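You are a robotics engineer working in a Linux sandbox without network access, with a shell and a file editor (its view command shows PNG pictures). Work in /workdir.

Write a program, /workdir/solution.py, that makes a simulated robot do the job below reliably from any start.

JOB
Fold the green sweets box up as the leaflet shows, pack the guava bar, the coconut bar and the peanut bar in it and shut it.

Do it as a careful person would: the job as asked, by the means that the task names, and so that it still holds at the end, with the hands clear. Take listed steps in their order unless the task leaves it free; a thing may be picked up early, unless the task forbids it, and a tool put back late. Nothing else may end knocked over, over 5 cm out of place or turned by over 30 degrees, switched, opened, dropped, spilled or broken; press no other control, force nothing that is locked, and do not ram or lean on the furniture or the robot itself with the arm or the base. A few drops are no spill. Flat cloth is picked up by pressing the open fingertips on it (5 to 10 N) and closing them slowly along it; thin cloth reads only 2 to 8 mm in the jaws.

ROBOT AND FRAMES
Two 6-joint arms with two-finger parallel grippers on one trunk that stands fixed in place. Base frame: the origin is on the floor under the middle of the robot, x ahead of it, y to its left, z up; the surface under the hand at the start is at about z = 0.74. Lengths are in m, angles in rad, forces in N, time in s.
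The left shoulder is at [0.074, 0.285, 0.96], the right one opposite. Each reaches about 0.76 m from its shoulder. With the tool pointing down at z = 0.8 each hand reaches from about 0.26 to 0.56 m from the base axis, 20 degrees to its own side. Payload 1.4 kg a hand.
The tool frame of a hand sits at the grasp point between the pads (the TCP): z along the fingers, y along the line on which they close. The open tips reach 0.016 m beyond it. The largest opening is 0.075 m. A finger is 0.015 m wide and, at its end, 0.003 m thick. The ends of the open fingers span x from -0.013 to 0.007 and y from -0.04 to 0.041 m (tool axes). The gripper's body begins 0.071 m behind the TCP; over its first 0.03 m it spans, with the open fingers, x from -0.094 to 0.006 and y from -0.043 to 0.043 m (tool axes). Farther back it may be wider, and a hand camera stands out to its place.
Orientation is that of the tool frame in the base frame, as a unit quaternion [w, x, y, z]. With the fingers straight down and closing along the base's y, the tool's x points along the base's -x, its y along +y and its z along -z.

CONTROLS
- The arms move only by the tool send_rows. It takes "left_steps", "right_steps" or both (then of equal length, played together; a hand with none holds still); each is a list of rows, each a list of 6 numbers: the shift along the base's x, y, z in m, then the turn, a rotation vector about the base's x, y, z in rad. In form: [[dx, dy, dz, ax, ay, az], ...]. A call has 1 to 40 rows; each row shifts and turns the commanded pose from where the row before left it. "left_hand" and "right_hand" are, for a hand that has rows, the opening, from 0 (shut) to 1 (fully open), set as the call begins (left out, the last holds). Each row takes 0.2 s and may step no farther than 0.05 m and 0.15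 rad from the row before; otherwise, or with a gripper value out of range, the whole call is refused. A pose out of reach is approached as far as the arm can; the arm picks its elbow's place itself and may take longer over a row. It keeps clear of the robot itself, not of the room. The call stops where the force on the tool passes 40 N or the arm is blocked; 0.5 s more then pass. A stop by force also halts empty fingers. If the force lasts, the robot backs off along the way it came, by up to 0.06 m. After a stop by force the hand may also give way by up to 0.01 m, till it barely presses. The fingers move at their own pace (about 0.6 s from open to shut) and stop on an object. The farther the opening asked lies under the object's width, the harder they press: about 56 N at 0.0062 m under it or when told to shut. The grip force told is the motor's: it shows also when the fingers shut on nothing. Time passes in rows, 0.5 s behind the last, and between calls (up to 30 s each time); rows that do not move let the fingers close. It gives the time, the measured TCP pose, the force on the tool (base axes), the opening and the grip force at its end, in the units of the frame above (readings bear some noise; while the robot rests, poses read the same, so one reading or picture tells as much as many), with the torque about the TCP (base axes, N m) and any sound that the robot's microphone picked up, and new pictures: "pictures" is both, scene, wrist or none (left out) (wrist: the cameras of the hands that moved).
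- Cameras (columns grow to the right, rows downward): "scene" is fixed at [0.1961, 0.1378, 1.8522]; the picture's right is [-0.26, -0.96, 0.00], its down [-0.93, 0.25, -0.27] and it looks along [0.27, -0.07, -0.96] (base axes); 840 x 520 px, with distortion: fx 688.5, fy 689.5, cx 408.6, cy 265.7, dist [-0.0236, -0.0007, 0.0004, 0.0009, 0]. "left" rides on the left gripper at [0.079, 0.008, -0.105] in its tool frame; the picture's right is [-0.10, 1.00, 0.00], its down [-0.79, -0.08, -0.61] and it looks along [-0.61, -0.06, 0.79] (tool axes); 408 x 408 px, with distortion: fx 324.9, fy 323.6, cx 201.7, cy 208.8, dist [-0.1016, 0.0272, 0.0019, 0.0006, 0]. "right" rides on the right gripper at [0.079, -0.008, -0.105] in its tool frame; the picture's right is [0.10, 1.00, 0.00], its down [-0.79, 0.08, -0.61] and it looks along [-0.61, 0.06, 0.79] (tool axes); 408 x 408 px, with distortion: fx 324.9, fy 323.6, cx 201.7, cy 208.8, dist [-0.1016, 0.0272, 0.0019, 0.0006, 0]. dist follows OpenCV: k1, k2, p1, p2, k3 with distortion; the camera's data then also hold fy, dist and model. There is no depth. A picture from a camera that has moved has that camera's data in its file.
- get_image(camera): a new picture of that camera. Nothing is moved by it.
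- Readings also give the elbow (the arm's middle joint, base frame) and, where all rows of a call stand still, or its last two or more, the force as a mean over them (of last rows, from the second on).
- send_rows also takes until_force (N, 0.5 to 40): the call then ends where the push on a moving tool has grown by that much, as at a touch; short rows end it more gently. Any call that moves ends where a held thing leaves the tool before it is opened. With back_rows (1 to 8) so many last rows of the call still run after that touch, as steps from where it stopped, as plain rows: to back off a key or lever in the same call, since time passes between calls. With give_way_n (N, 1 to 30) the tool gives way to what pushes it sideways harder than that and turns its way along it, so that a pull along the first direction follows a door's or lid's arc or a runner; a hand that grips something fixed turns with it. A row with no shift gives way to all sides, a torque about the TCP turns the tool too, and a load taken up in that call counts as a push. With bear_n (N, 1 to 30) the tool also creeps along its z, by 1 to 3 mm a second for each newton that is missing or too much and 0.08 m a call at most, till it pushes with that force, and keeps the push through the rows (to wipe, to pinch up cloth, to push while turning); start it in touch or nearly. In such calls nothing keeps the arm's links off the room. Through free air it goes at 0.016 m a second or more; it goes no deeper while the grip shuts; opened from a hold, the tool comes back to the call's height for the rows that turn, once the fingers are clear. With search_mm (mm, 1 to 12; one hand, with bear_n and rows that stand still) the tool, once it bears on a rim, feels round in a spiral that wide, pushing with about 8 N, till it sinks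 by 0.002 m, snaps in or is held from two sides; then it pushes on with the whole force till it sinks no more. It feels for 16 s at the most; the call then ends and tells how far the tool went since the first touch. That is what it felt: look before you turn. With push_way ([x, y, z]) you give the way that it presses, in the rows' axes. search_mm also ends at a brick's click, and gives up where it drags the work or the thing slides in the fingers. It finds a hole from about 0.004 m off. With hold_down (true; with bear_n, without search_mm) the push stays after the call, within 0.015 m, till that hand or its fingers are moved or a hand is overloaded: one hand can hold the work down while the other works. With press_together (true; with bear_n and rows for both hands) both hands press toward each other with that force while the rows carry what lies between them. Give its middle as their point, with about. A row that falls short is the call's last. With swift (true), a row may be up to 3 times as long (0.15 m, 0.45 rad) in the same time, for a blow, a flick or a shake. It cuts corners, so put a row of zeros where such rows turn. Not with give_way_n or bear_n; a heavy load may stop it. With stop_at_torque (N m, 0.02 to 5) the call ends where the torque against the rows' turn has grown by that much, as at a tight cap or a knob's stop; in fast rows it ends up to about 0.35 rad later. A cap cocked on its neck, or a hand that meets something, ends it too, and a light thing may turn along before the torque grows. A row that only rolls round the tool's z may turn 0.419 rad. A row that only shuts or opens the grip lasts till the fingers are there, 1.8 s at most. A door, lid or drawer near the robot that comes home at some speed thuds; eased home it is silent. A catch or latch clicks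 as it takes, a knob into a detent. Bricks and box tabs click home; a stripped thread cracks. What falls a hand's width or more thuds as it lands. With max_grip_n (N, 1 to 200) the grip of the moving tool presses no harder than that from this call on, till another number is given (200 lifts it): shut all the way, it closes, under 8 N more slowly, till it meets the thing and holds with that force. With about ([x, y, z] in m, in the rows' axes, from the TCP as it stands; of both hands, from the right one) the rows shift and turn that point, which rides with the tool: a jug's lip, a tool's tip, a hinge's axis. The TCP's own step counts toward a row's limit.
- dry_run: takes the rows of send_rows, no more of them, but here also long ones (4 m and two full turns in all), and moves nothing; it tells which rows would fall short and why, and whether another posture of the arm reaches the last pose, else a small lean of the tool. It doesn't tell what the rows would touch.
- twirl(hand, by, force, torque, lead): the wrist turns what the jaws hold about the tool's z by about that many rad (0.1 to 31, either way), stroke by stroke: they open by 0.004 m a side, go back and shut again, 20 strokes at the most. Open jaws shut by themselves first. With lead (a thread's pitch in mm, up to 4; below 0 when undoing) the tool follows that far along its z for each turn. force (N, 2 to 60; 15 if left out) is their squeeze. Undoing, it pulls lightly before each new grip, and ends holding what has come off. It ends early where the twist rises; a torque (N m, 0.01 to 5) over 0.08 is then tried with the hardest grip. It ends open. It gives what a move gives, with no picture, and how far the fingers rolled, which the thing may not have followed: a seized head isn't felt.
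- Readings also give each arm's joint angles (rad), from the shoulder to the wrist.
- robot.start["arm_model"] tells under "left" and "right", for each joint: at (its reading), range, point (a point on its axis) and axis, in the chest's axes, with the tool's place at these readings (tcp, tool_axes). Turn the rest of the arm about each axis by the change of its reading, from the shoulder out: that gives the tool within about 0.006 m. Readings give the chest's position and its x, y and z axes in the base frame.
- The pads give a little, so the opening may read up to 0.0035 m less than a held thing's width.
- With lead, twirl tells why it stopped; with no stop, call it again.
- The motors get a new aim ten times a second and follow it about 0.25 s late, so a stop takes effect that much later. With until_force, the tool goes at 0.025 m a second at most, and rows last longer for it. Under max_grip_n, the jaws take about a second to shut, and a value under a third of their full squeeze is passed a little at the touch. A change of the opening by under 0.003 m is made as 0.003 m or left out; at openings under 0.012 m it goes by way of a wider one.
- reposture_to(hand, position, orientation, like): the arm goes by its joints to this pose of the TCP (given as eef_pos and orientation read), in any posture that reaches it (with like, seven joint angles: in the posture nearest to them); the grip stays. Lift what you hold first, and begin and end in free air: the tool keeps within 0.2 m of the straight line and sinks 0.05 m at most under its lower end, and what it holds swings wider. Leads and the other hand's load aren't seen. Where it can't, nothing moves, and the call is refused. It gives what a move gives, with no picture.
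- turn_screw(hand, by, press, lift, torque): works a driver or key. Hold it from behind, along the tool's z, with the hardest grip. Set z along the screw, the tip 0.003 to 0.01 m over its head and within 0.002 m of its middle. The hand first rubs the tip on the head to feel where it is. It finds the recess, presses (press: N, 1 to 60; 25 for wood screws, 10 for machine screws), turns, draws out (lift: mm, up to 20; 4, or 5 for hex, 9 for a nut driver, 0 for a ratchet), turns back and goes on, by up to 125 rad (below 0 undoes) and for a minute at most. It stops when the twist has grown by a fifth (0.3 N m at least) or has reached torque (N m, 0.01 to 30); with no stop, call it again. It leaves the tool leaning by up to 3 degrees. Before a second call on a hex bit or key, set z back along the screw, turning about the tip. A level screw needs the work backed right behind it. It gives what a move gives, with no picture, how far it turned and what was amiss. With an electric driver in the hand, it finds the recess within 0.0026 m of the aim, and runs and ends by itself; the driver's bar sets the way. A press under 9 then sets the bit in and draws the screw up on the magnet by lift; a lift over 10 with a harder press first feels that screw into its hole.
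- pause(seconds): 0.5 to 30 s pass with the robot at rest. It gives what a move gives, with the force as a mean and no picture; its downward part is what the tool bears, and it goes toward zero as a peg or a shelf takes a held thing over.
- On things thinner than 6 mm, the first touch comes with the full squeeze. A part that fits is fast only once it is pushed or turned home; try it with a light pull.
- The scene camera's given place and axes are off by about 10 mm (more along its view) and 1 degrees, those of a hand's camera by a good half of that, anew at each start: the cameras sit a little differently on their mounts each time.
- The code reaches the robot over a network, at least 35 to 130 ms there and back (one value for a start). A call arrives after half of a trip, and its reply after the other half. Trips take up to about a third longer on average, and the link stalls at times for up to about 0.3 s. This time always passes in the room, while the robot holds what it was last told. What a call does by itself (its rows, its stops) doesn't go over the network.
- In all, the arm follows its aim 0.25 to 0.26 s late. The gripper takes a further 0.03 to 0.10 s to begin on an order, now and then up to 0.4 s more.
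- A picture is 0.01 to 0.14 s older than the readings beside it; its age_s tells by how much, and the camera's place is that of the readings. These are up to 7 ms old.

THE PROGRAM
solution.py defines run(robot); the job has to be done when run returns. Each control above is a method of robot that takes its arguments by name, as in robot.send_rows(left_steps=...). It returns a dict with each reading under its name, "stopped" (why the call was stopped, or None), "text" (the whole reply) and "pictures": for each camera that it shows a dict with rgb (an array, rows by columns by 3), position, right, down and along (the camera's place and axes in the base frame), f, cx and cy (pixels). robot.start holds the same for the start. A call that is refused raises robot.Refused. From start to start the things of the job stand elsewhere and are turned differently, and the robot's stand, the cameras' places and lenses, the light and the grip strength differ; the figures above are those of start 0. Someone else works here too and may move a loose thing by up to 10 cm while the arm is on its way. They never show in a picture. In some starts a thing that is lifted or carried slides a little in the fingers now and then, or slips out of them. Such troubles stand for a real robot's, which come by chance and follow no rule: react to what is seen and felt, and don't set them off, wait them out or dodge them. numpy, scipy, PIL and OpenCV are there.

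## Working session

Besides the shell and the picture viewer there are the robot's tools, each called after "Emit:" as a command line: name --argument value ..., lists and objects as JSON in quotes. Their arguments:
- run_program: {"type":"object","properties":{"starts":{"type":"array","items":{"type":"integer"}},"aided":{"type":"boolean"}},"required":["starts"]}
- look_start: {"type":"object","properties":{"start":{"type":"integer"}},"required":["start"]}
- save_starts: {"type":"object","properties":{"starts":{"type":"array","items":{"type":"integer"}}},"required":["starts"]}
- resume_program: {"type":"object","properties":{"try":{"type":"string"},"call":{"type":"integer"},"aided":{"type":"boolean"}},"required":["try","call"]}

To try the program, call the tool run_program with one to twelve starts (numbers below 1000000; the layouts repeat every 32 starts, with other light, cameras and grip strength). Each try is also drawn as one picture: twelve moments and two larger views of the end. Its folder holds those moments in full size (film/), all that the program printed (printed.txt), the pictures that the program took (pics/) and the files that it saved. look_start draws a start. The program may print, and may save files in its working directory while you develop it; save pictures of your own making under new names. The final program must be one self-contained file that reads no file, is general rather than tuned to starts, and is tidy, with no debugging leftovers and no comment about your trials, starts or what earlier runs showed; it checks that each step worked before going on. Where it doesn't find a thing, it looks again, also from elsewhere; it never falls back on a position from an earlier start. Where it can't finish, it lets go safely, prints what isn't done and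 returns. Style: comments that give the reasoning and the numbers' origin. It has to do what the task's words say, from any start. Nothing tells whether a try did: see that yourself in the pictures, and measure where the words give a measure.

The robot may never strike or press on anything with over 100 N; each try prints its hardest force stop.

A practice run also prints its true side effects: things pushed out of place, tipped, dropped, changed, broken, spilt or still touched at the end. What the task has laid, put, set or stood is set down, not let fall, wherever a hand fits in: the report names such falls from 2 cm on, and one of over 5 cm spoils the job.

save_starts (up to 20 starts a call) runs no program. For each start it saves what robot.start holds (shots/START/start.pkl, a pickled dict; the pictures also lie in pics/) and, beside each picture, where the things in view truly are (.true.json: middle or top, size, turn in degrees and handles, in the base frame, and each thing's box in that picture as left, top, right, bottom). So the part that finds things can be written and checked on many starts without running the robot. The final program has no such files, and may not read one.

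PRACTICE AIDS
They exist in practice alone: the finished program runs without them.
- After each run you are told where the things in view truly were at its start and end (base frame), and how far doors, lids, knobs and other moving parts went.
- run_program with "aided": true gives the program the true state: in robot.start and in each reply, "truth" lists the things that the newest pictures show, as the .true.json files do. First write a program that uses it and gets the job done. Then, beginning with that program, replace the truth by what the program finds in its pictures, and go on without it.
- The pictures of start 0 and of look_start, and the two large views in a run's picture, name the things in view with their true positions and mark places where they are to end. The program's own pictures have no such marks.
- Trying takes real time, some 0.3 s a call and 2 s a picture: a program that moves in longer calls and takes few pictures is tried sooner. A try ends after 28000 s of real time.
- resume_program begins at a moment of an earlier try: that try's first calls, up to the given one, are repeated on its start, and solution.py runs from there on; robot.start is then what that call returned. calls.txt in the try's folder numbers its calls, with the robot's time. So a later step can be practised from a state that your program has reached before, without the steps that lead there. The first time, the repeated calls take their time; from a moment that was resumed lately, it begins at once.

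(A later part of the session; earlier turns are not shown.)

```bash
cd /workdir && cat src/30_see* src/32_cal* src/34_bars* 
```

```text
# ---------------------------------------------------------------- seeing the box

class View:
    """A hand camera's picture, with the arm's readings of that moment."""

    def __init__(self, arm, picture):
        self.arm, self.q, self.picture = arm, arm.q.copy(), picture

    @property
    def camera(self):
        return self.arm.camera(self.q)

    def project(self, points, camera=None):
        """The pixels of points; far outside the picture for points that are out of view."""
        place, axes = camera or self.camera
        local, lens = (points - place) @ axes, self.picture
        x, y = (local[..., i] / np.maximum(local[..., 2], 1) for i in (0, 1))
        k1, k2, p1, p2, k3 = lens["dist"]
        r = np.minimum(x * x + y * y, 2.0)
        gain = 1 + r * (k1 + r * (k2 + r * k3))
        u = lens["f"] * (x * gain + 2 * p1 * x * y + p2 * (r + 2 * x * x)) + lens["cx"]
        v = lens["fy"] * (y * gain + p1 * (r + 2 * y * y) + 2 * p2 * x * y) + lens["cy"]
        return np.stack([u, v], -1)

    @cached_property
    def tints(self):
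        """Per pixel: green less red; green over red and blue over green, as shares; 1 if it shows anything.

        The table's colour counts as white, which takes out the camera's cast and brightness, and shade
        does not change the shares. Wide dark grey patches show nothing: they are the grippers.
        """
        colours = cv2.GaussianBlur(self.picture["rgb"] / self.arm.table_colour, (0, 0), 0.6)
        red, green, blue = colours.transpose(2, 0, 1)
        greenness, blueness = (green - red) / (green + red + 0.06), (blue - green) / (blue + green + 0.06)
        dark = ((colours.max(2) < 0.5) & (np.abs(greenness) < GREEN) & (blueness > -0.25)).astype(np.uint8)
        dark = cv2.dilate(cv2.morphologyEx(dark, cv2.MORPH_OPEN, np.ones((7, 7))), np.ones((3, 3)))
        return np.dstack([green - red, greenness, blueness, 1 - dark])


GREEN = 0.12                        # the card's greenness is 0.2 or more, the table's 0


def sample(image, pixels):
    pixels = np.clip(pixels, -1e4, 1e4).astype(np.float32)
    return cv2.remap(image, pixels[..., 0], pixels[..., 1], cv2.INTER_LINEAR)


def table_colour(views):
    """The table's colour: it fills most of the pictures' upper part, above the fingers."""
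    rgb = np.array([view.picture["rgb"][:160:4, ::4] for view in views], np.float32).reshape(-1, 3)
    return np.median(rgb[(rgb[:, 0] > 0.9 * rgb[:, 1]) & (rgb[:, 0] < 1.35 * rgb[:, 1])], axis=0)


def match_borders(view, tints, camera, box, reach):
    """Look across each border that the box should show for the end of the green, within `reach` pixels.

    Returns points, ways outward, panels, pixels per mm, and how many pixels outward the border is seen
    (NaN where it is missing).
    """
    points, out, panel = box.borders(camera[0])
    pixels = view.project(points, camera)
    across = view.project(points + out, camera) - pixels
    shown = (sample(tints, pixels[None] + unit(across) * vec(-3, 3)[:, None, None])[..., 3] > 0.99).all(0)
    points, out, panel, pixels, across = (part[shown] for part in (points, out, panel, pixels, across))
    if not shown.any():
        return points, out, panel, np.zeros(0), np.zeros(0)
    steps = np.arange(-reach - 3, reach + 3.1, 0.5)
    profiles = sample(tints, pixels[:, None] + unit(across)[:, None] * steps[:, None])
    excess, share, _, shows = profiles.transpose(2, 0, 1)
    inside, outside = share[:, :-12], ndimage.minimum_filter1d(share, 5)[:, 10:-2]
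    slope = -ndimage.gaussian_filter1d(excess, 1.2, axis=1, order=1)
    before, peak, after = slope[:, 5:-7], slope[:, 6:-6], slope[:, 7:-5]
    edge = ((inside > GREEN) & (outside < 0.6 * inside) & (shows[:, 12:] > 0.99)
            & (peak >= np.maximum(before, after)) & (peak > 0.002))
    score = np.where(edge, peak * np.exp(-2 * (steps[6:-6] / reach) ** 2), 0)
    best = np.arange(len(points)), score.argmax(1)
    fine = 0.25 * (before - after)[best] / ((before - 2 * peak + after)[best] - 1e-9)
    return points, out, panel, length(across), np.where(edge[best], steps[6:-6][best[1]] + fine, np.nan)


class Fit(NamedTuple):
    box: Box
    seen: int                       # points of its borders that the pictures show
    missing: int                    # and those that they should show but do not
    score: float                    # how much of the pictures' borders it explains, less what it makes up
    amiss: list                     # the panels whose borders are mostly missing
    covariance: np.ndarray          # of its shift and turn

    def holds(self, share=0.7, count=100):
        return self.seen >= max(count, share * (self.seen + self.missing))


def fit_box(views, box, doubts, loose=30, hover=False, reaches=(20, 14, 10, 7, 5, 4, 3, 3)):
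    """Move and bend the box till its borders lie on those in the pictures.

    It may be off by about `loose` mm, and each crease by its `doubts` in degrees. Play in the joints
    shifts each camera by about 1.5 mm and 0.3 degrees; with `hover` the box shifts and tilts instead.
    """
    box, cameras = box.bent({}), [view.camera for view in views]
    tints = [view.tints for view in views]
    spread = np.r_[(40, 40, 40, 0.1, 0.1, 0.2) if hover else (loose, loose, 1.5, 0.015, 0.015, loose / 150),
                   np.radians([doubts.get(name, 0) for name in CREASES]),
                   np.tile([1.5, 1.5, 1.5, 0.005, 0.005, 0.005], len(views)) * (not hover)] + 1e-6
    total = np.zeros(len(spread))
    for reach in reaches:
        turns, shifts = (part[1:] for part in box.panels())
        pivots = np.einsum("pij,pj->pi", turns, [PANELS[name][1] for name in CREASES]) + shifts
        hinges = np.einsum("pij,pj->pi", turns, [cross(PANELS[name][2], UP) for name in CREASES])
        rows, misses, panels, patches = [], [], [], []
        for i, view in enumerate(views):
            points, out, panel, scale, miss = match_borders(view, tints[i], cameras[i], box, reach)
            row = np.zeros((len(points), len(spread)))
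            row[:, :6] = np.hstack([out, cross(points - box.place, out)])
            row[:, 6:22] = (cross(hinges, points[:, None] - pivots) * out[:, None]).sum(2) * HANGS[panel]
            row[:, 22 + 6 * i:28 + 6 * i] = -np.hstack([out, cross(points - cameras[i][0], out)])
            rows.append(row * scale[:, None] * spread)
            misses.append(miss)
            panels.append(panel)
            patches.append(view.project(points, cameras[i]) // 6 @ (1, 100) + 1e4 * i)
        rows, misses = np.vstack(rows), np.concatenate(misses)
        found, seen = ~np.isnan(misses), np.abs(misses) < 1.5
        rows, misses = rows[found], misses[found]
        step = np.zeros(len(spread))
        for _ in range(3):
            # Neighbouring points err alike, so each counts as if it were 1.5 pixels off.
            weights = 1 / 1.5 ** 2 / (1 + ((misses - rows @ step) / (reach / 3)) ** 2)
            normal = rows.T * weights @ rows + np.eye(len(spread))
            step = np.linalg.solve(normal, rows.T @ (weights * misses) - total)
        total += step
        step = step * spread
        box.place, box.axes = box.place + step[:3], turn(step[3:6]) @ box.axes
        box.angles = {name: box.angles[name] + change for name, change in zip(CREASES, np.degrees(step[6:22]))}
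        cameras = [(place + move[:3], turn(move[3:]) @ axes)
                   for (place, axes), move in zip(cameras, step[22:].reshape(-1, 6))]
    # Borders that fall together in a picture must count once, so the score counts patches of six pixels.
    panels, patches = np.concatenate(panels), np.concatenate(patches)
    score = len(set(patches[seen])) - len(set(patches[~seen]) - set(patches[seen]))
    amiss = [name for number, name in enumerate(NAMES) if np.where(seen, -0.5, 1)[panels == number].sum() > 5]
    return Fit(box, seen.sum(), (~seen).sum(), score, amiss, (np.linalg.inv(normal) * np.outer(spread, spread))[:6, :6])


CELL = 4                            # mm; maps of the table reach from x = 0 to 900 and from y = -700 to 700
CELLS = np.mgrid[0:900:CELL, -700:700:CELL, 0:1].transpose(1, 2, 3, 0)[:, :, 0].astype(float)


def cell_of(points):
    """The map's row and column under points, as an index."""
    cells = np.rint((points[..., :2] - CELLS[0, 0, :2]) / CELL).astype(int)
    return np.clip(cells[..., 0], 0, CELLS.shape[0] - 1), np.clip(cells[..., 1], 0, CELLS.shape[1] - 1)


def from_above(views, verdicts, height=0):
    """A map of what the views say, from -1 to 1, as if all that they show lay at this height.

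    verdicts: for each view a picture of two layers, its verdict and whether it shows anything.
    """
    seen = np.array([sample(image, view.project(CELLS + UP * height)) for view, image in zip(views, verdicts)])
    return ((seen[..., 0] * seen[..., 1]).sum(0) / (seen[..., 1].sum(0) + 0.2)).astype(np.float32)


def verdict(view, what):
    """Per pixel: how surely it shows this thing, from -1 to 1, and whether it shows anything.

    The numbers are the tints that lie midway between the thing's own and those of its surroundings.
    """
    _, green, blue, shows = view.tints.transpose(2, 0, 1)
    margins = {"card": [(green - GREEN) / 0.05],
               "table": [(0.08 - np.abs(green)) / 0.02, (0.028 - blue) / 0.01, (blue + 0.15) / 0.02],
               "guava": [(-0.18 - green) / 0.1, (blue + 0.12) / 0.05],
               "peanut": [(-0.27 - blue) / 0.1, (green + 0.25) / 0.05],
               "coconut": [(blue - 0.028) / 0.02, (green + 0.1) / 0.05]}[what]
    return np.dstack([np.clip(np.min(margins, axis=0), -1, 1), shows])


def search_box(views, box, yaws):
    """Of all places on the table and these turns, those at which the box's faces are seen green best."""
    points, verdicts = Box(0, 0, 0, box.angles).faces()[::2], [verdict(view, "card") for view in views]
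    levels, rim = 16 * np.rint(points[:, 2] / 16), 80
    maps = {level: np.pad(from_above(views, verdicts, level), rim) for level in set(levels)}
    rows, columns = CELLS.shape[:2]
    best = -np.inf, box
    for yaw in yaws:
        cells = np.rint(points @ rot_z(yaw).T / CELL).astype(int) + rim
        score = sum(maps[level][i:i + rows, j:j + columns] for (i, j, _), level in zip(cells, levels))
        if score.max() > best[0]:
            best = score.max(), Box(*CELLS.reshape(-1, 3)[score.argmax(), :2], yaw, box.angles)
    return best[1]


# ---------------------------------------------------------------- calibrating the arms

# The corners of the open fingertips that a hand's camera sees, from the gripper's given sizes.
SEEN_TIPS = np.array([(6, -39.2, 0), (6, 39.2, 0)])


def find_fingertips(views):
    """Pixels of the two open fingers' ends. They are dark in every picture; the ground behind changes."""
    stack = np.array([view.picture["rgb"].max(2) for view in views], np.float32)
    image = cv2.GaussianBlur(np.percentile(stack, 75, axis=0), (0, 0), 0.6)
    tips, zoom = [], 4
    for column in (40, 218):        # wide windows round where the camera's given place puts the tips
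        window = cv2.resize(image[110:270, column:column + 150], None, fx=zoom, fy=zoom)
        dark, light = np.percentile(window[-60:], 15), np.median(window[:100])
        for _ in range(2):
            labels = cv2.connectedComponents((window < (dark + light) / 2).astype(np.uint8))[1]
            rows, columns = np.nonzero(labels == np.bincount(labels[-1], minlength=2)[1:].argmax() + 1)
            if not len(rows):
                raise Trouble("the fingertips do not show in the pictures")
            top, middle = max(rows.min(), 5 * zoom), columns[rows <= rows.min() + 3 * zoom].mean()
            light = np.median(window[top - 5 * zoom:top - 2 * zoom, max(0, int(middle) - 8):int(middle) + 8])
        tips.append((column + (middle + 0.5) / zoom - 0.5, 110 + top / zoom - 0.5))
    return np.array(tips)


class Sighting:
    """The flat blank as one camera saw it: its size is known, so it tells where that camera really was."""

    def __init__(self, view, guess):
        fit = fit_box([view], guess, {}, hover=True, reaches=(48, 36, 26, 18, 12, 8, 5, 4, 3, 3))
        self.view, self.good, box = view, fit.holds(0.75, 70), fit.box
        place, axes = view.camera
        self.local = axes.T @ (box.place - place), axes.T @ box.axes
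        # Play in the joints adds about 0.8 mm and 0.2 degrees at the fingertips.
        play = np.diag([0.8] * 3 + [0.003] * 3)
        play[:3, 3:] = cross(np.eye(3), box.place - view.arm.pose(view.q)[0]).T * 0.003
        self.weights = np.linalg.inv(np.linalg.cholesky(fit.covariance * 0.5 + play @ play.T))


def calibrate(arms, sets, tips):
    """Fit the arms' errors to sets of sightings, each with the rough (x, y, turn) of the blank that it shows.

    Returns the blanks' true spots, and for each set the share of its sightings that agree with them.
    """
    # The sheet's figures: cameras off by 6 mm (more along their view) and 0.6 degrees, hands by a few degrees.
    spread = np.array([(6, 6, 12, 0.01, 0.01, 0.01), (0.02, 0.04, 0.04, 0.06, 0.025, 0.025),
                       (1e-4, 0.002, 0.002, 0.006, 0.006, 1e-4)])
    guesses = np.array([spot for spot, _ in sets])
    groups = [[(number, s) for number, (_, sightings) in enumerate(sets) for s in sightings if s.view.arm is arm]
              for arm in arms]
    if not all(groups):
        raise Trouble("a hand's camera has not seen the blank")

    def misses(x):
        spots = guesses + x[36:].reshape(-1, 3) * (10, 10, 1)
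        priors, sighted = [x[:36]], []
        for arm, errors, group in zip(arms, x[:36].reshape(2, 3, 6), groups):
            arm.errors = errors * spread
            priors.append((group[0][1].view.project(SEEN_TIPS, arm.mount()) - tips[arm]).ravel() / 0.7)
            spot = spots[[number for number, _ in group]]
            place, axes = arm.camera(np.array([s.view.q for _, s in group]))
            place = place + np.einsum("nij,nj->ni", axes, [s.local[0] for _, s in group])
            axes = axes @ np.array([s.local[1] for _, s in group])
            twist = Rotation.from_matrix(axes) * Rotation.from_rotvec(-np.radians(spot[:, 2:]) * UP)
            off = np.hstack([place - spot * (1, 1, 0), twist.as_rotvec()])
            sighted.append(np.einsum("nij,nj->ni", [s.weights for _, s in group], off))
        return np.concatenate(priors), np.vstack(sighted), spots

    x = np.r_[np.ravel([arm.errors / spread for arm in arms]), np.zeros(guesses.size)]
    for scale in (np.inf, 12, 6, 4):
        # A sighting that disagrees with the rest counts for less and less.
        trust = 1 / np.sqrt(1 + (length(misses(x)[1])[:, None] / scale) ** 2)
        x = least_squares(lambda x: np.r_[(m := misses(x))[0], (m[1] * trust).ravel()], x, max_nfev=5).x
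    _, sighted, spots = misses(x)
    numbers = np.array([number for group in groups for number, _ in group])
    return spots, [np.mean(length(sighted[numbers == number]) < 8) for number in range(len(sets))]


# ---------------------------------------------------------------- seeing the bars

BARS = ("guava", "coconut", "peanut")
BAR = vec(85, 42, 17)               # a bar's length, width and height, measured in pictures


class Bar:
    """A bar's middle and axes: x along it, z out of its upper face."""

    def __init__(self, name, place, axes):
        self.name, self.place, self.axes = name, place, axes

    @property
    def spot(self):
        return vec(*self.place[:2], heading(self.axes[:, 0]))

    def points(self):
        """Points all through the bar."""
        return (np.mgrid[-1:1:23j, -1:1:12j, -1:1:2j].reshape(3, -1).T * BAR / 2) @ self.axes.T + self.place


def search_bar(views, name, allowed, height=0):
    """The likeliest place, among the allowed cells, of a bar that lies at this height."""
    votes = from_above(views, [verdict(view, name) for view in views], height + BAR[2])
    square = np.mgrid[-16:17, -16:17, 0:1].transpose(1, 2, 3, 0)[:, :, 0] * CELL
    best = -np.inf, None
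    for yaw in range(-90, 90, 6):
        beyond = (np.abs(square @ rot_z(yaw)) - BAR / 2).max(2)
        face, ring = beyond < 0, (beyond > 3) & (beyond < 15)
        score = np.where(allowed, cv2.filter2D(votes, -1, face / face.sum() - ring / ring.sum()), -2)
        if score.max() > best[0]:
            place = CELLS.reshape(-1, 3)[score.argmax()] + UP * (height + BAR[2] / 2)
            best = score.max(), Bar(name, place, rot_z(yaw))
    return best[1]


def fit_bar(view, bar, free=(1, 1, 0, 0, 0, 1)):
    """Shift and turn a bar, along and about those of its axes that are free, onto its wrapper's outline.

    Returns the bar, and whether it shows there: at least two edges must, and all in view but one (shade may hide it).
    """
    image, camera = verdict(view, bar.name), view.camera
    image[..., 0] = cv2.morphologyEx(image.prod(2), cv2.MORPH_CLOSE, np.ones((5, 5)))     # without the print
    outs = np.array([(1, 0, 0), (-1, 0, 0), (0, 1, 0), (0, -1, 0)])[:, None]
    rim = (outs + cross(outs, UP) * np.linspace(-0.8, 0.8, 12)[:, None] + UP) * BAR / 2
    bands = outs * vec(0.8, 1.6, 2.5, 4, 6, 9)[:, None, None, None]

    def moved(x):
        change = np.zeros(6)
        change[np.flatnonzero(free)] = x
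        return Bar(bar.name, bar.place + bar.axes @ change[:3], bar.axes @ turn(change[3:] / 40))

    def contrast(x):
        # Inside lies the upper face. Outside begins at the foot of the sides that face the camera.
        trial = moved(x)
        facing = (((camera[0] - trial.place) @ trial.axes - rim) * outs).sum(2) > 0
        points = np.array([rim - bands, rim + bands - facing[..., None] * UP * BAR[2]])
        pixels = view.project(points @ trial.axes.T + trial.place, camera)
        inside, outside = sample(image, pixels.reshape(12, -1, 2)).reshape(2, 6, 4, 12, 2)
        return (inside - outside)[..., 0] / 2, np.minimum(inside, outside)[..., 1]

    x = np.zeros(sum(free))
    for size in (6, 2):
        options = {"initial_simplex": x + size * np.eye(len(x) + 1, len(x)), "xatol": 0.1, "fatol": 1}
        x = minimize(lambda x: -contrast(x)[0].sum(), x, method="Nelder-Mead", options=options).x
    clear, shown = (part[2:].mean(0) for part in contrast(x))
    in_view = shown.sum(1) > 5
    edges = (clear * shown).sum(1)[in_view] / shown.sum(1)[in_view]
    return moved(x), sum(edges > 0.3) >= max(2, len(edges) - 1)
```

```bash
cd /workdir && cat src/40_move* src/45_table* src/50_job*
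```

```text
# ---------------------------------------------------------------- moving

def pose(place, axes, force=(0, 0, 0), torque=(0, 0, 0)):
    """Where the fingertips are to be, the tool's axes, and what they are to exert there (N and N mm)."""
    return vec(*place), axes, vec(*force, *torque)


def shifted(start, x=0, y=0, z=0, force=(0, 0, 0)):
    return pose(start[0] + (x, y, z), start[1], force)


class Rig:
    """Both arms: turns the poses that the hands are really to take into rows, and keeps the readings."""

    FAST = 35                       # mm a row through free air

    def __init__(self, robot):
        self.robot = robot
        self.left, self.right = self.arms = [Arm(name, robot.start) for name in ("left", "right")]
        self.clicks = 0

    def other(self, arm):
        return self.left if arm is self.right else self.right

    def path(self, arm, poses, step=FAST, ramp=4):
        """Joint readings and pushes along straight lines through the poses, by `step` mm and `ramp` N a row."""
        goals = [(arm.goal, arm.push)]
        place, axes = arm.pose(arm.goal)
        here = np.r_[place, hand_angles(axes)]
        for place, axes, wanted in poses:
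            there, push = np.r_[place, hand_angles(axes)], goals[-1][1]
            # A row may turn 8.6 degrees; slow moves turn more slowly in proportion.
            count = int(max(length((there - here)[:3]) / step, length((there - here)[3:]) / min(6.3, step * 0.7),
                            length((wanted - push)[:3]) / ramp)) + 1
            for share in np.arange(1, count + 1) / count:
                between = here + (there - here) * share
                q = arm.solve((between[:3], hand(*between[3:])), goals[-1][0])
                if q is None:
                    raise Trouble(f"the {arm.name} hand cannot reach {place.round()}")
                goals.append((q, push + (wanted - push) * share))
            here = there
        return goals[1:] or goals

    def play(self, goals, openings=(), wait=0, look=False, **options):
        """Run the arms' lists of goals together; with `look`, return their cameras' views at the end.

        An arm that is pressing on something takes part, so that it keeps its command.
        """
        goals = {arm: [(arm.goal, arm.push)] for arm in self.arms if arm.push.any()} | goals
        total, done = max(map(len, goals.values())) + wait + look, 0
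        while done < total:
            rows, ends = {arm: [] for arm in goals}, []
            while done < total and len(ends) < 36:
                steps = {arm: arm.advance(*path[min(done, len(path) - 1)]) for arm, path in goals.items()}
                parts = int(max(max(length(step[:3]) / 0.048, length(step[3:]) / 0.145) for step in steps.values())) + 1
                for arm, step in steps.items():
                    rows[arm] += [(step / parts).tolist()] * parts
                done += 1
                ends += [done] * parts
            call = {arm.name + "_steps": steps for arm, steps in rows.items()}
            call |= {arm.name + "_hand": float(np.clip(width / 75, 0, 1)) for arm, width in dict(openings).items()}
            if look and done == total:
                call["pictures"] = "wrist"
            try:
                reply = self.robot.send_rows(**call, **options)
            except self.robot.Refused as refusal:
                for arm in goals:
                    arm.forget_command()
                raise Trouble(f"a move was refused: {refusal}")
            for arm in self.arms:
                arm.read(reply)
            self.clicks += (reply.get("heard") or "").count("click")
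            if reply["stopped"] or "short by" in reply["text"]:
                # The robot has dropped the rest of the call and holds the arms where they are.
                for arm in goals:
                    arm.forget_command()
                if "left the tool" not in (reply["stopped"] or "") or any(arm.carries for arm in goals):
                    raise Trouble("a hand was stopped on its way")
                # Card that springs out from between the fingers ends a call too; that does no harm.
                done = ends[min(int(re.search(r"\d+", reply["stopped"])[0]), len(ends)) - 1] - 1
        return [View(arm, reply["pictures"][arm.name]) for arm in goals] if look else None

    def move(self, arm, *poses, step=FAST, ramp=4, opening=None, **options):
        return self.play({arm: self.path(arm, poses, step, ramp)}, () if opening is None else {arm: opening}, **options)

    def move_both(self, lefts, rights, step=FAST, ramp=4, opening=None, **options):
        goals = {arm: self.path(arm, poses, step, ramp) for arm, poses in zip(self.arms, (lefts, rights))}
        return self.play(goals, () if opening is None else dict.fromkeys(self.arms, opening), **options)

    def settle(self, arm):
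        """In free air: take out what the hand is off its goal, down to the 2 mm by which the joints stick."""
        for _ in range(4):
            miss, distance = arm.goal - arm.q, length(arm.pose()[0] - arm.pose(arm.goal)[0])
            if distance < 2 and np.abs(miss).max() < 0.02:
                break
            if distance > 20:
                raise Trouble(f"something is in the {arm.name} hand's way")
            arm.bias = arm.bias + 0.6 * miss
            arm.lead = np.clip(arm.lead + 0.6 * miss, -arm.FRICTION, arm.FRICTION)
            self.move(arm)


# ---------------------------------------------------------------- room on the table

def distance_to(points):
    """A map of how far each cell is from the nearest of these points."""
    empty = np.ones(CELLS.shape[:2], bool)
    empty[cell_of(points)] = False
    return ndimage.distance_transform_edt(empty) * CELL


class Table:
    """Maps of the table without the box and the bars, from views of it while the blank is flat.

    room: how far each cell is from anything that stands on the table or was not seen.
    support: how far it is from that and from the table's edge.
    """

    def __init__(self, views, blank):
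        bare = ndimage.binary_opening(from_above(views, [verdict(view, "table") for view in views]) > 0, np.ones((4, 4)))
        under = distance_to(blank.points()) < 11
        patches = ndimage.label(bare | under)[0]
        bare &= patches == patches[cell_of(blank.place)]
        # Patches that are narrower than two bars are bars, shade or glare.
        other = ~bare & ~under
        other &= ndimage.maximum_filter(ndimage.minimum_filter(other, 25), 35)
        # Between the table's near edge and the robot's trunk is only air.
        top = np.zeros(bare.shape, np.uint8)
        cv2.fillConvexPoly(top, cv2.convexHull(np.argwhere(bare)[:, ::-1].astype(np.int32)), 1)
        air = (np.cumsum(top, 0) < 9) & (CELLS[..., 0] > 110) & (CELLS[..., 0] < 400)
        self.room = ndimage.distance_transform_edt(~other | air) * CELL
        self.support = ndimage.distance_transform_edt(~other & (top > 0)) * CELL


def outside_of_hand(opening):
    """Points on the outside of a hand, in the tool's frame from the fingertips (measured in pictures)."""
    fin = ((0, -4), (8, -11), (16, -19), (27, -31), (38, -43), (48, -59), (58, -75), (66, -94))    # depth, slant
    fingers = [(x, side * (opening / 2 + thick), -depth) for depth, slant in fin for x in np.linspace(slant, 7, 5)
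               for side in SIDES for thick in (0, 3 + 0.22 * depth)]
    blocks = np.mgrid[-94:7:6j, -43:43:5j, -87:-86], np.mgrid[70:100:3j, -23:23:3j, -148:-116:2j], \
        np.mgrid[-75:-13:3j, -31:31:3j, -230:-120:4j]        # the gripper's body, the camera and the wrist
    return np.vstack([fingers, *(block.reshape(3, -1).T for block in blocks)])


UNKNOWN = 1000.0                    # the height given to all that is neither bare table nor the box or a bar


def too_low(goal, heights, opening=75):
    """By how much a hand at this pose would have to rise to clear a map of heights."""
    points = outside_of_hand(opening) @ goal[1].T + goal[0]
    return (heights[cell_of(points)] - np.maximum(points[:, 2], 0)).max()


def between(start, end, count):
    """So many spots (x, y, turn) evenly along the way from start to end, both included; these may be stacks."""
    way = (end - start) * (1, 1, 0) + wrap(end - start) * UP
    return start[..., None, :] + way[..., None, :] * np.linspace(0, 1, count)[:, None]


def laid(points, spots):
    """Where points of a thing come to lie when it is at each of these spots."""
    turned = np.exp(1j * np.radians(spots[..., 2:])) * (points[:, 0] + 1j * points[:, 1])
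    return np.stack([turned.real, turned.imag], -1) + spots[..., None, :2]


def outline_of(box):
    """Some points of the box's cut edges, in its own frame."""
    return Box(0, 0, 0, box.angles).edges()[EDGES[3]][::5]


def route(box, goal, room):
    """Spots along a short way for the box, with one bend in it, that keeps its outline off things."""
    start, outline = box.spot, outline_of(box)
    bends = np.vstack([goal, np.mgrid[310:471:40, -240:121:40, -180:180:15].reshape(3, -1).T])
    ways = np.concatenate([between(start, bends, 8), between(bends, goal, 8)[:, 1:]], 1)
    rims = laid(outline, ways)
    travel = length(np.diff(rims, axis=1)).max(2)
    tight = np.maximum(0, 45 - room[cell_of(rims[:, 1:])]) / 10
    bend = ways[(travel * (1 + tight.max(2) ** 2 + 0.1 * (tight ** 2).sum(2))).sum(1).argmin(), 7]
    legs = [(a, b, length(np.diff(laid(outline, between(a, b, 8)), axis=0)).sum(0).max())
            for a, b in ((start, bend), (bend, goal))]
    spots = np.vstack([start, *(between(a, b, int(rim / 15) + 2)[1:] for a, b, rim in legs if rim > 1)])
    spots[:, 2] = np.unwrap(spots[:, 2], period=360)
    return spots


# ---------------------------------------------------------------- keeping track of things

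class Job(Rig):
    """What the robot knows of the things on the table, and the looking that keeps it up to date."""

    def __init__(self, robot):
        super().__init__(robot)
        self.box, self.table = Box(0, 0, 0), None
        self.crosswise = self.lengthwise = None     # the spots at which the box is worked on
        self.bars, self.packed = {}, []
        self.locked = set()         # creases that the finished side walls hold fast
        self.working = {}           # the creases that the present step bends, and their expected angles
        self.tips, self.sightings = {}, []

    # ---- where the hands may go

    def heights(self, without=None):
        """A map of how high things stand, a little widened."""
        heights = np.where(self.table.room > 8, 0, UNKNOWN)
        for thing in (self.box, *(bar for name, bar in self.bars.items() if name != without)):
            points = thing.points()
            np.maximum.at(heights, cell_of(points), np.where(points[:, 2] > 2 * CARD, points[:, 2] + 3, 0))
        return ndimage.maximum_filter(heights, 3)

    def allows(self, arm, goal, heights, opening=75, give=3):
        """Whether the hand reaches this pose and is clear of everything there."""
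        camera = goal[0] + goal[1] @ arm.bracket[0]
        if camera[0] < np.interp(camera[2], (100, 125, 250), (205, 170, 100)):
            return False            # the robot keeps a low camera that far ahead of its body
        return too_low(goal, heights, opening) <= 0 and arm.solve(goal[:2], give=give) is not None

    def travel(self, arm, goal, **options):
        """Go to a pose by way of a height that clears the bars and the box."""
        place, axes = arm.pose(arm.goal)
        heights = ndimage.maximum_filter(self.heights(), 7)
        heights[heights == UNKNOWN] = 0
        way = np.linspace(place, goal[0], 12) * (1, 1, 0)
        needed = max(too_low(pose(point, turned), heights) for point in way for turned in (axes, goal[1]))
        height = np.clip(needed + 25, 60, 265)
        over = pose((*goal[0][:2], max(goal[0][2], height)), goal[1])
        return self.move(arm, self.risen(arm, height), over, goal, **options)

    def risen(self, arm, height):
        place, axes = arm.pose(arm.goal)
        return pose((*place[:2], max(place[2], height)), axes)

    def rest(self, arm):
        """Take a hand out of the other's way."""
        goal = pose((300, 420 * arm.side, 230), DOWN)
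        if length(arm.pose(arm.goal)[0] - goal[0]) > 20:
            self.travel(arm, goal)

    def withdraw(self):
        """Set down or let go what the hands hold, draw the hands back along their fingers, and take them aside."""
        def lower(arm):
            place, axes = arm.pose(arm.goal)
            if arm.carries and abs(arm.width - BAR[1]) < 5:
                self.move(arm, pose((*place[:2], 8), axes), step=8)

        def release(arm):
            arm.carries = None
            self.move(arm, pose(*arm.pose(arm.goal)), opening=arm.width + 14, max_grip_n=200, wait=2)

        def draw_back(arm):
            place, axes = arm.pose(arm.goal)
            if place[2] < 170:
                self.move(arm, pose(place + 60 * unit(UP * 0.3 - axes[:, 2]), axes), step=12)

        # A stop leaves the command up to 10 mm off, hence the settling.
        for arm in sorted(self.arms, key=lambda arm: -arm.pose()[0][2]):
            for stage in (lower, release, draw_back, draw_back, self.rest, self.settle):
                with suppress(Trouble):         # the next stage starts from wherever the hand has got to
                    stage(arm)

    # ---- looking

    def survey(self):
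        """Views of the whole table, from higher up than the box's lid can stand."""
        views = []
        self.move_both(*([self.risen(arm, 200)] for arm in self.arms))
        for x, y, lean in ((250, 130, 8), (250, 380, 8), (380, 380, -10), (380, 130, -10)):
            stations = [[pose((x, y * arm.side, 255), hand(0, lean))] for arm in self.arms]
            views += self.move_both(*stations, opening=75, look=True)
        return views

    def doubts(self):
        """By how many degrees each crease may have moved unasked: friction holds it only within a band."""
        return {name: 5 if abs(angle) > 6 else 2 for name, angle in self.box.angles.items() if name not in self.locked}

    def look(self, expected):
        """Take the hands to either side of the box, and see where it is and how the expected creases stand."""
        guesses = self.box.bent(expected), self.box
        x, y, yaw = self.box.spot
        tall = [point[1] for guess in guesses for point in guess.faces() if point[2] > 100]
        stations = []
        for arm in self.arms:
            out = max([170] + [(end - y) * arm.side + 100 for end in tall])
            axes = hand(-0.5 * arm.side * heading(vec(90, out)), -15, 15 * arm.side)
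            stations.append([self.risen(arm, 100), pose((np.clip(x - 90, 280, 340), y + arm.side * out, 190), axes)])
        views = self.move_both(*stations, opening=75, look=True)
        fit = self.see(views, guesses, expected)
        if not fit.holds():
            fit = self.see(views, [search_box(views, box, yaw + np.arange(-60, 61, 4)) for box in guesses], expected)
        if not fit.holds():
            views = self.survey()
            fit = self.see(views, [search_box(views, box, range(0, 360, 4)) for box in guesses], expected)
        if not fit.holds(0.5):
            raise Trouble("the box is not to be seen")
        self.box = fit.box.bent({})

    def see(self, views, guesses, unsure):
        """The best fit of the box to the views. Creases that are unsure, or seem amiss, are tried at other angles."""
        doubts = self.doubts() | dict.fromkeys(unsure, 8)
        best, tried = max((fit_box(views, guess, doubts) for guess in guesses), key=lambda fit: fit.score), set()
        while crease := next((name for name in doubts if name not in tried and name in (*unsure, *best.amiss)), None):
            tried.add(crease)
            branches = [{name: guess.angles[name] for name in doubts if hangs_on(name, crease)} for guess in guesses]
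            step = 10 if len(branches[0]) > 1 else 20       # a panel that carries others sweeps farther
            for angles in branches + [{crease: angle} for angle in range(-20, 125, step)]:
                if max(abs(angle - best.box.angles[name]) for name, angle in angles.items()) > step / 2:
                    trial = fit_box(views, best.box.bent(angles), doubts | {crease: 8}, reaches=(9, 6, 4, 3, 3))
                    best = trial if trial.score > best.score + 3 else best
        return best

    def confirm(self, views, loose=4):
        """Before or during a step: the box must still be where it was, within about `loose` mm."""
        fit = fit_box(views, self.box, self.doubts(), loose, reaches=(4 * loose, 2 * loose, 7, 5, 4, 3, 3))
        if fit.holds(0.5, 40):
            self.box = Box(*fit.box.spot, self.box.angles)
        elif fit.missing > 60 and not fit.holds(0.3, 0):
            raise Trouble("the box is not where it was")

    def lock(self, side):
        """With a side's tabs home, all that it encloses stands square."""
        self.locked |= {"front", "back"} | {(name, side) for name in ("outer", "top", "inner", "front ear", "back ear")}
        self.box, self.working, self.clicks = self.box.bent(dict.fromkeys(self.locked, 90)), {}, 0

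    # ---- trying things

    def tried(self, what, step):
        """Run a step, and get the hands clear if it goes wrong. Returns whether it ran to its end."""
        try:
            step(self)
            return True
        except Trouble as trouble:
            print(f"Trouble on the way to {what}: {trouble}.")
            self.withdraw()
            return False

    def attempt(self, what, step):
        """Run a step and see what has come of it. The step notes in `working` how its creases are to stand."""
        self.working = {}
        self.tried(what, step)
        self.retry("see the box", lambda job: job.look(job.working))
        self.working = {}

    def ensure(self, what, done, step, before=None, tries=4):
        """Attempt a step till it is seen to be done."""
        for _ in range(tries):
            if before and not done():
                before(self)
            if not done():
                self.attempt(what, step)
        if not done():
            raise Trouble(f"it did not work to {what}")

    def retry(self, what, step):
        if not any(self.tried(what, step) for _ in range(3)):
            raise Trouble(f"it did not work to {what}")

    # ---- calibrating

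    # Hand turns like those of the work to come: the body's heading inward, the lean forward and outward.
    LOOKS = ((0, 0, 10), (-55, -10, 15), (60, -10, 28), (0, -30, 0), (0, -10, 45), (90, 0, 45), (-90, 0, 48),
             (-25, -15, 30), (90, -25, 22), (-70, -22, 0), (30, 5, 0))

    def calibrate(self, views, looks):
        """Look at the flat blank with each hand turned in these ways, and fit the arms' errors to all seen so far."""
        views, heights = list(views), ndimage.maximum_filter(self.heights(), 9)
        for arm in self.arms:
            self.rest(self.other(arm))
            shift, camera = arm.mount()
            middle = self.box.place + self.box.axes @ vec(0, 45, 0) + vec(0, 40 * arm.side, 0)
            for body, forward, outward in looks:
                axes = hand(-body * arm.side, forward, outward * arm.side)
                place = middle - axes @ (shift + 300 * camera @ unit(vec(0, -0.3, 1)))
                place[2] = max(place[2], 90)
                home = unit(vec(400, 200 * arm.side, place[2]) - place)
                goals = (pose(place + home * distance, axes) for distance in range(0, 201, 40))
                goal = next((goal for goal in goals if self.allows(arm, goal, heights, give=8)), None)
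                if goal:
                    views += self.move(arm, goal, opening=75, wait=1, look=True)
        self.rest(self.right)
        sightings = [sighting for view in views if (sighting := Sighting(view, self.box)).good]
        sets = self.sightings + [(self.box.spot, sightings)]
        spots, agree = calibrate(self.arms, sets, self.tips)
        if len(sightings) < len(views) / 2 or agree[-1] < 0.75:
            raise Trouble("the views of the blank do not agree")
        self.box, self.sightings = Box(*spots[-1]), sets

    def get_bearings(self):
        """Find the blank, the table's free room and the bars, and calibrate the arms roughly."""
        views = self.survey()
        for arm in self.arms:
            own = [view for view in views if view.arm is arm]
            arm.table_colour, self.tips[arm] = table_colour(own), find_fingertips(own)
        self.box = search_box(views, Box(0, 0, 0), range(0, 360, 4))
        self.table = Table(views, self.box)
        self.calibrate(views, self.LOOKS[:3])
        self.table = Table(views, self.box)
        self.find_bars(views)

    def find_bars(self, views=None):
        """Find the bars that are not yet packed, in views of the whole table."""
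        views = views or self.survey()
        for name in BARS:
            if name not in self.packed:
                self.bars[name] = search_bar(views, name, self.table.support > 15)
        return views


class Hand:
    """One arm at work on the box. Its poses are given in the box's frame, and mirrored for the left side."""

    def __init__(self, job, arm, side=RIGHT):
        self.job, self.arm, self.side = job, arm, side

    def placed(self, local, box=None):
        (place, axes, push), box = local, box or self.job.box
        mirror = box.axes * (self.side, 1, 1)
        return pose(box.place + mirror @ place, mirror @ axes * (1, self.side, 1),
                    mirror @ push[:3], mirror @ push[3:] * self.side)

    def go(self, *poses, **options):
        return self.job.move(self.arm, *map(self.placed, poses), **options)

    def approach(self, *poses, **options):
        """Go to where a touch begins, and see from there that nobody has moved the box meanwhile."""
        self.job.confirm(self.go(*poses, look=True, **options))
        self.go(poses[-1])
        self.settle()

    def settle(self):
        self.job.settle(self.arm)

    def insist(self, *poses, **options):
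        """Go through poses against card that gives way, and push harder till the hand is within 3 mm of the last."""
        self.go(*poses, **options)
        for _ in range(4):
            place, axes = self.arm.pose(self.arm.goal)
            miss = place - self.arm.pose()[0]
            if length(miss) < 3:
                break
            # These are 0.7 of the arm's stiffness, in N a mm.
            self.job.move(self.arm, pose(place, axes, self.arm.push[:3] + np.clip(miss, -10, 10) * (0.12, 0.12, 0.35)))

    def hold_down(self, x, y, axes, force=18):
        """Press the shut fingertips on a flat panel."""
        self.approach(pose((x, y, 90), axes), pose((x, y, 28), axes), opening=0)
        self.go(pose((x, y, 1), axes), pose((x, y, 1), axes, -force * UP), step=6)

    def lift_off(self, up=50):
        place, axes = self.arm.pose(self.arm.goal)
        self.job.move(self.arm, pose(place, axes), pose(place + UP * up, axes), step=10, ramp=6)

    def pinch(self, local, opening):
        """Come in along the fingers, with them on either side of an upright panel, and shut them on it."""
        place, axes, _ = local
        self.job.travel(self.arm, self.placed(pose(place - axes[:, 2] * 130, axes)), opening=opening)
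        self.approach(pose(place - axes[:, 2] * 70, axes))
        self.go(local, step=15)
        self.settle()
        self.go(local, opening=0, wait=3)
        if not 0.5 < self.arm.width < 3 * CARD:
            raise Trouble("the fingers missed the card")

    def pinch_front(self, x, lean=45):
        """Take the front wall by its upper third, and set it upright."""
        axes = hand(180, lean)
        y = on_panel("front", x, -56.6 - 42, self.job.box.angles, -CARD / 2)[0][1]
        self.pinch(pose((x, y, 42), axes), 45)
        self.go(pose((x, -57, 42), axes), step=6)

    def press(self, force):
        """Stay where the hand is, and push down with this force."""
        self.job.move(self.arm, pose(*self.arm.pose(self.arm.goal), -force * UP), ramp=6)

    def let_go(self, opening=30):
        place, axes = self.arm.pose(self.arm.goal)
        self.press(0)
        self.job.move(self.arm, opening=opening, wait=2)
        self.job.move(self.arm, pose(place - axes[:, 2] * 70, axes), step=15)
        self.job.move(self.arm, pose(place - axes[:, 2] * 130, axes))


def hands_at(job, side):
    """With the lid away from the robot: the hand on this side of the box, and the other."""
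    own, other = (job.right, job.left)[::side]
    return Hand(job, own, side), Hand(job, other, -side)
```

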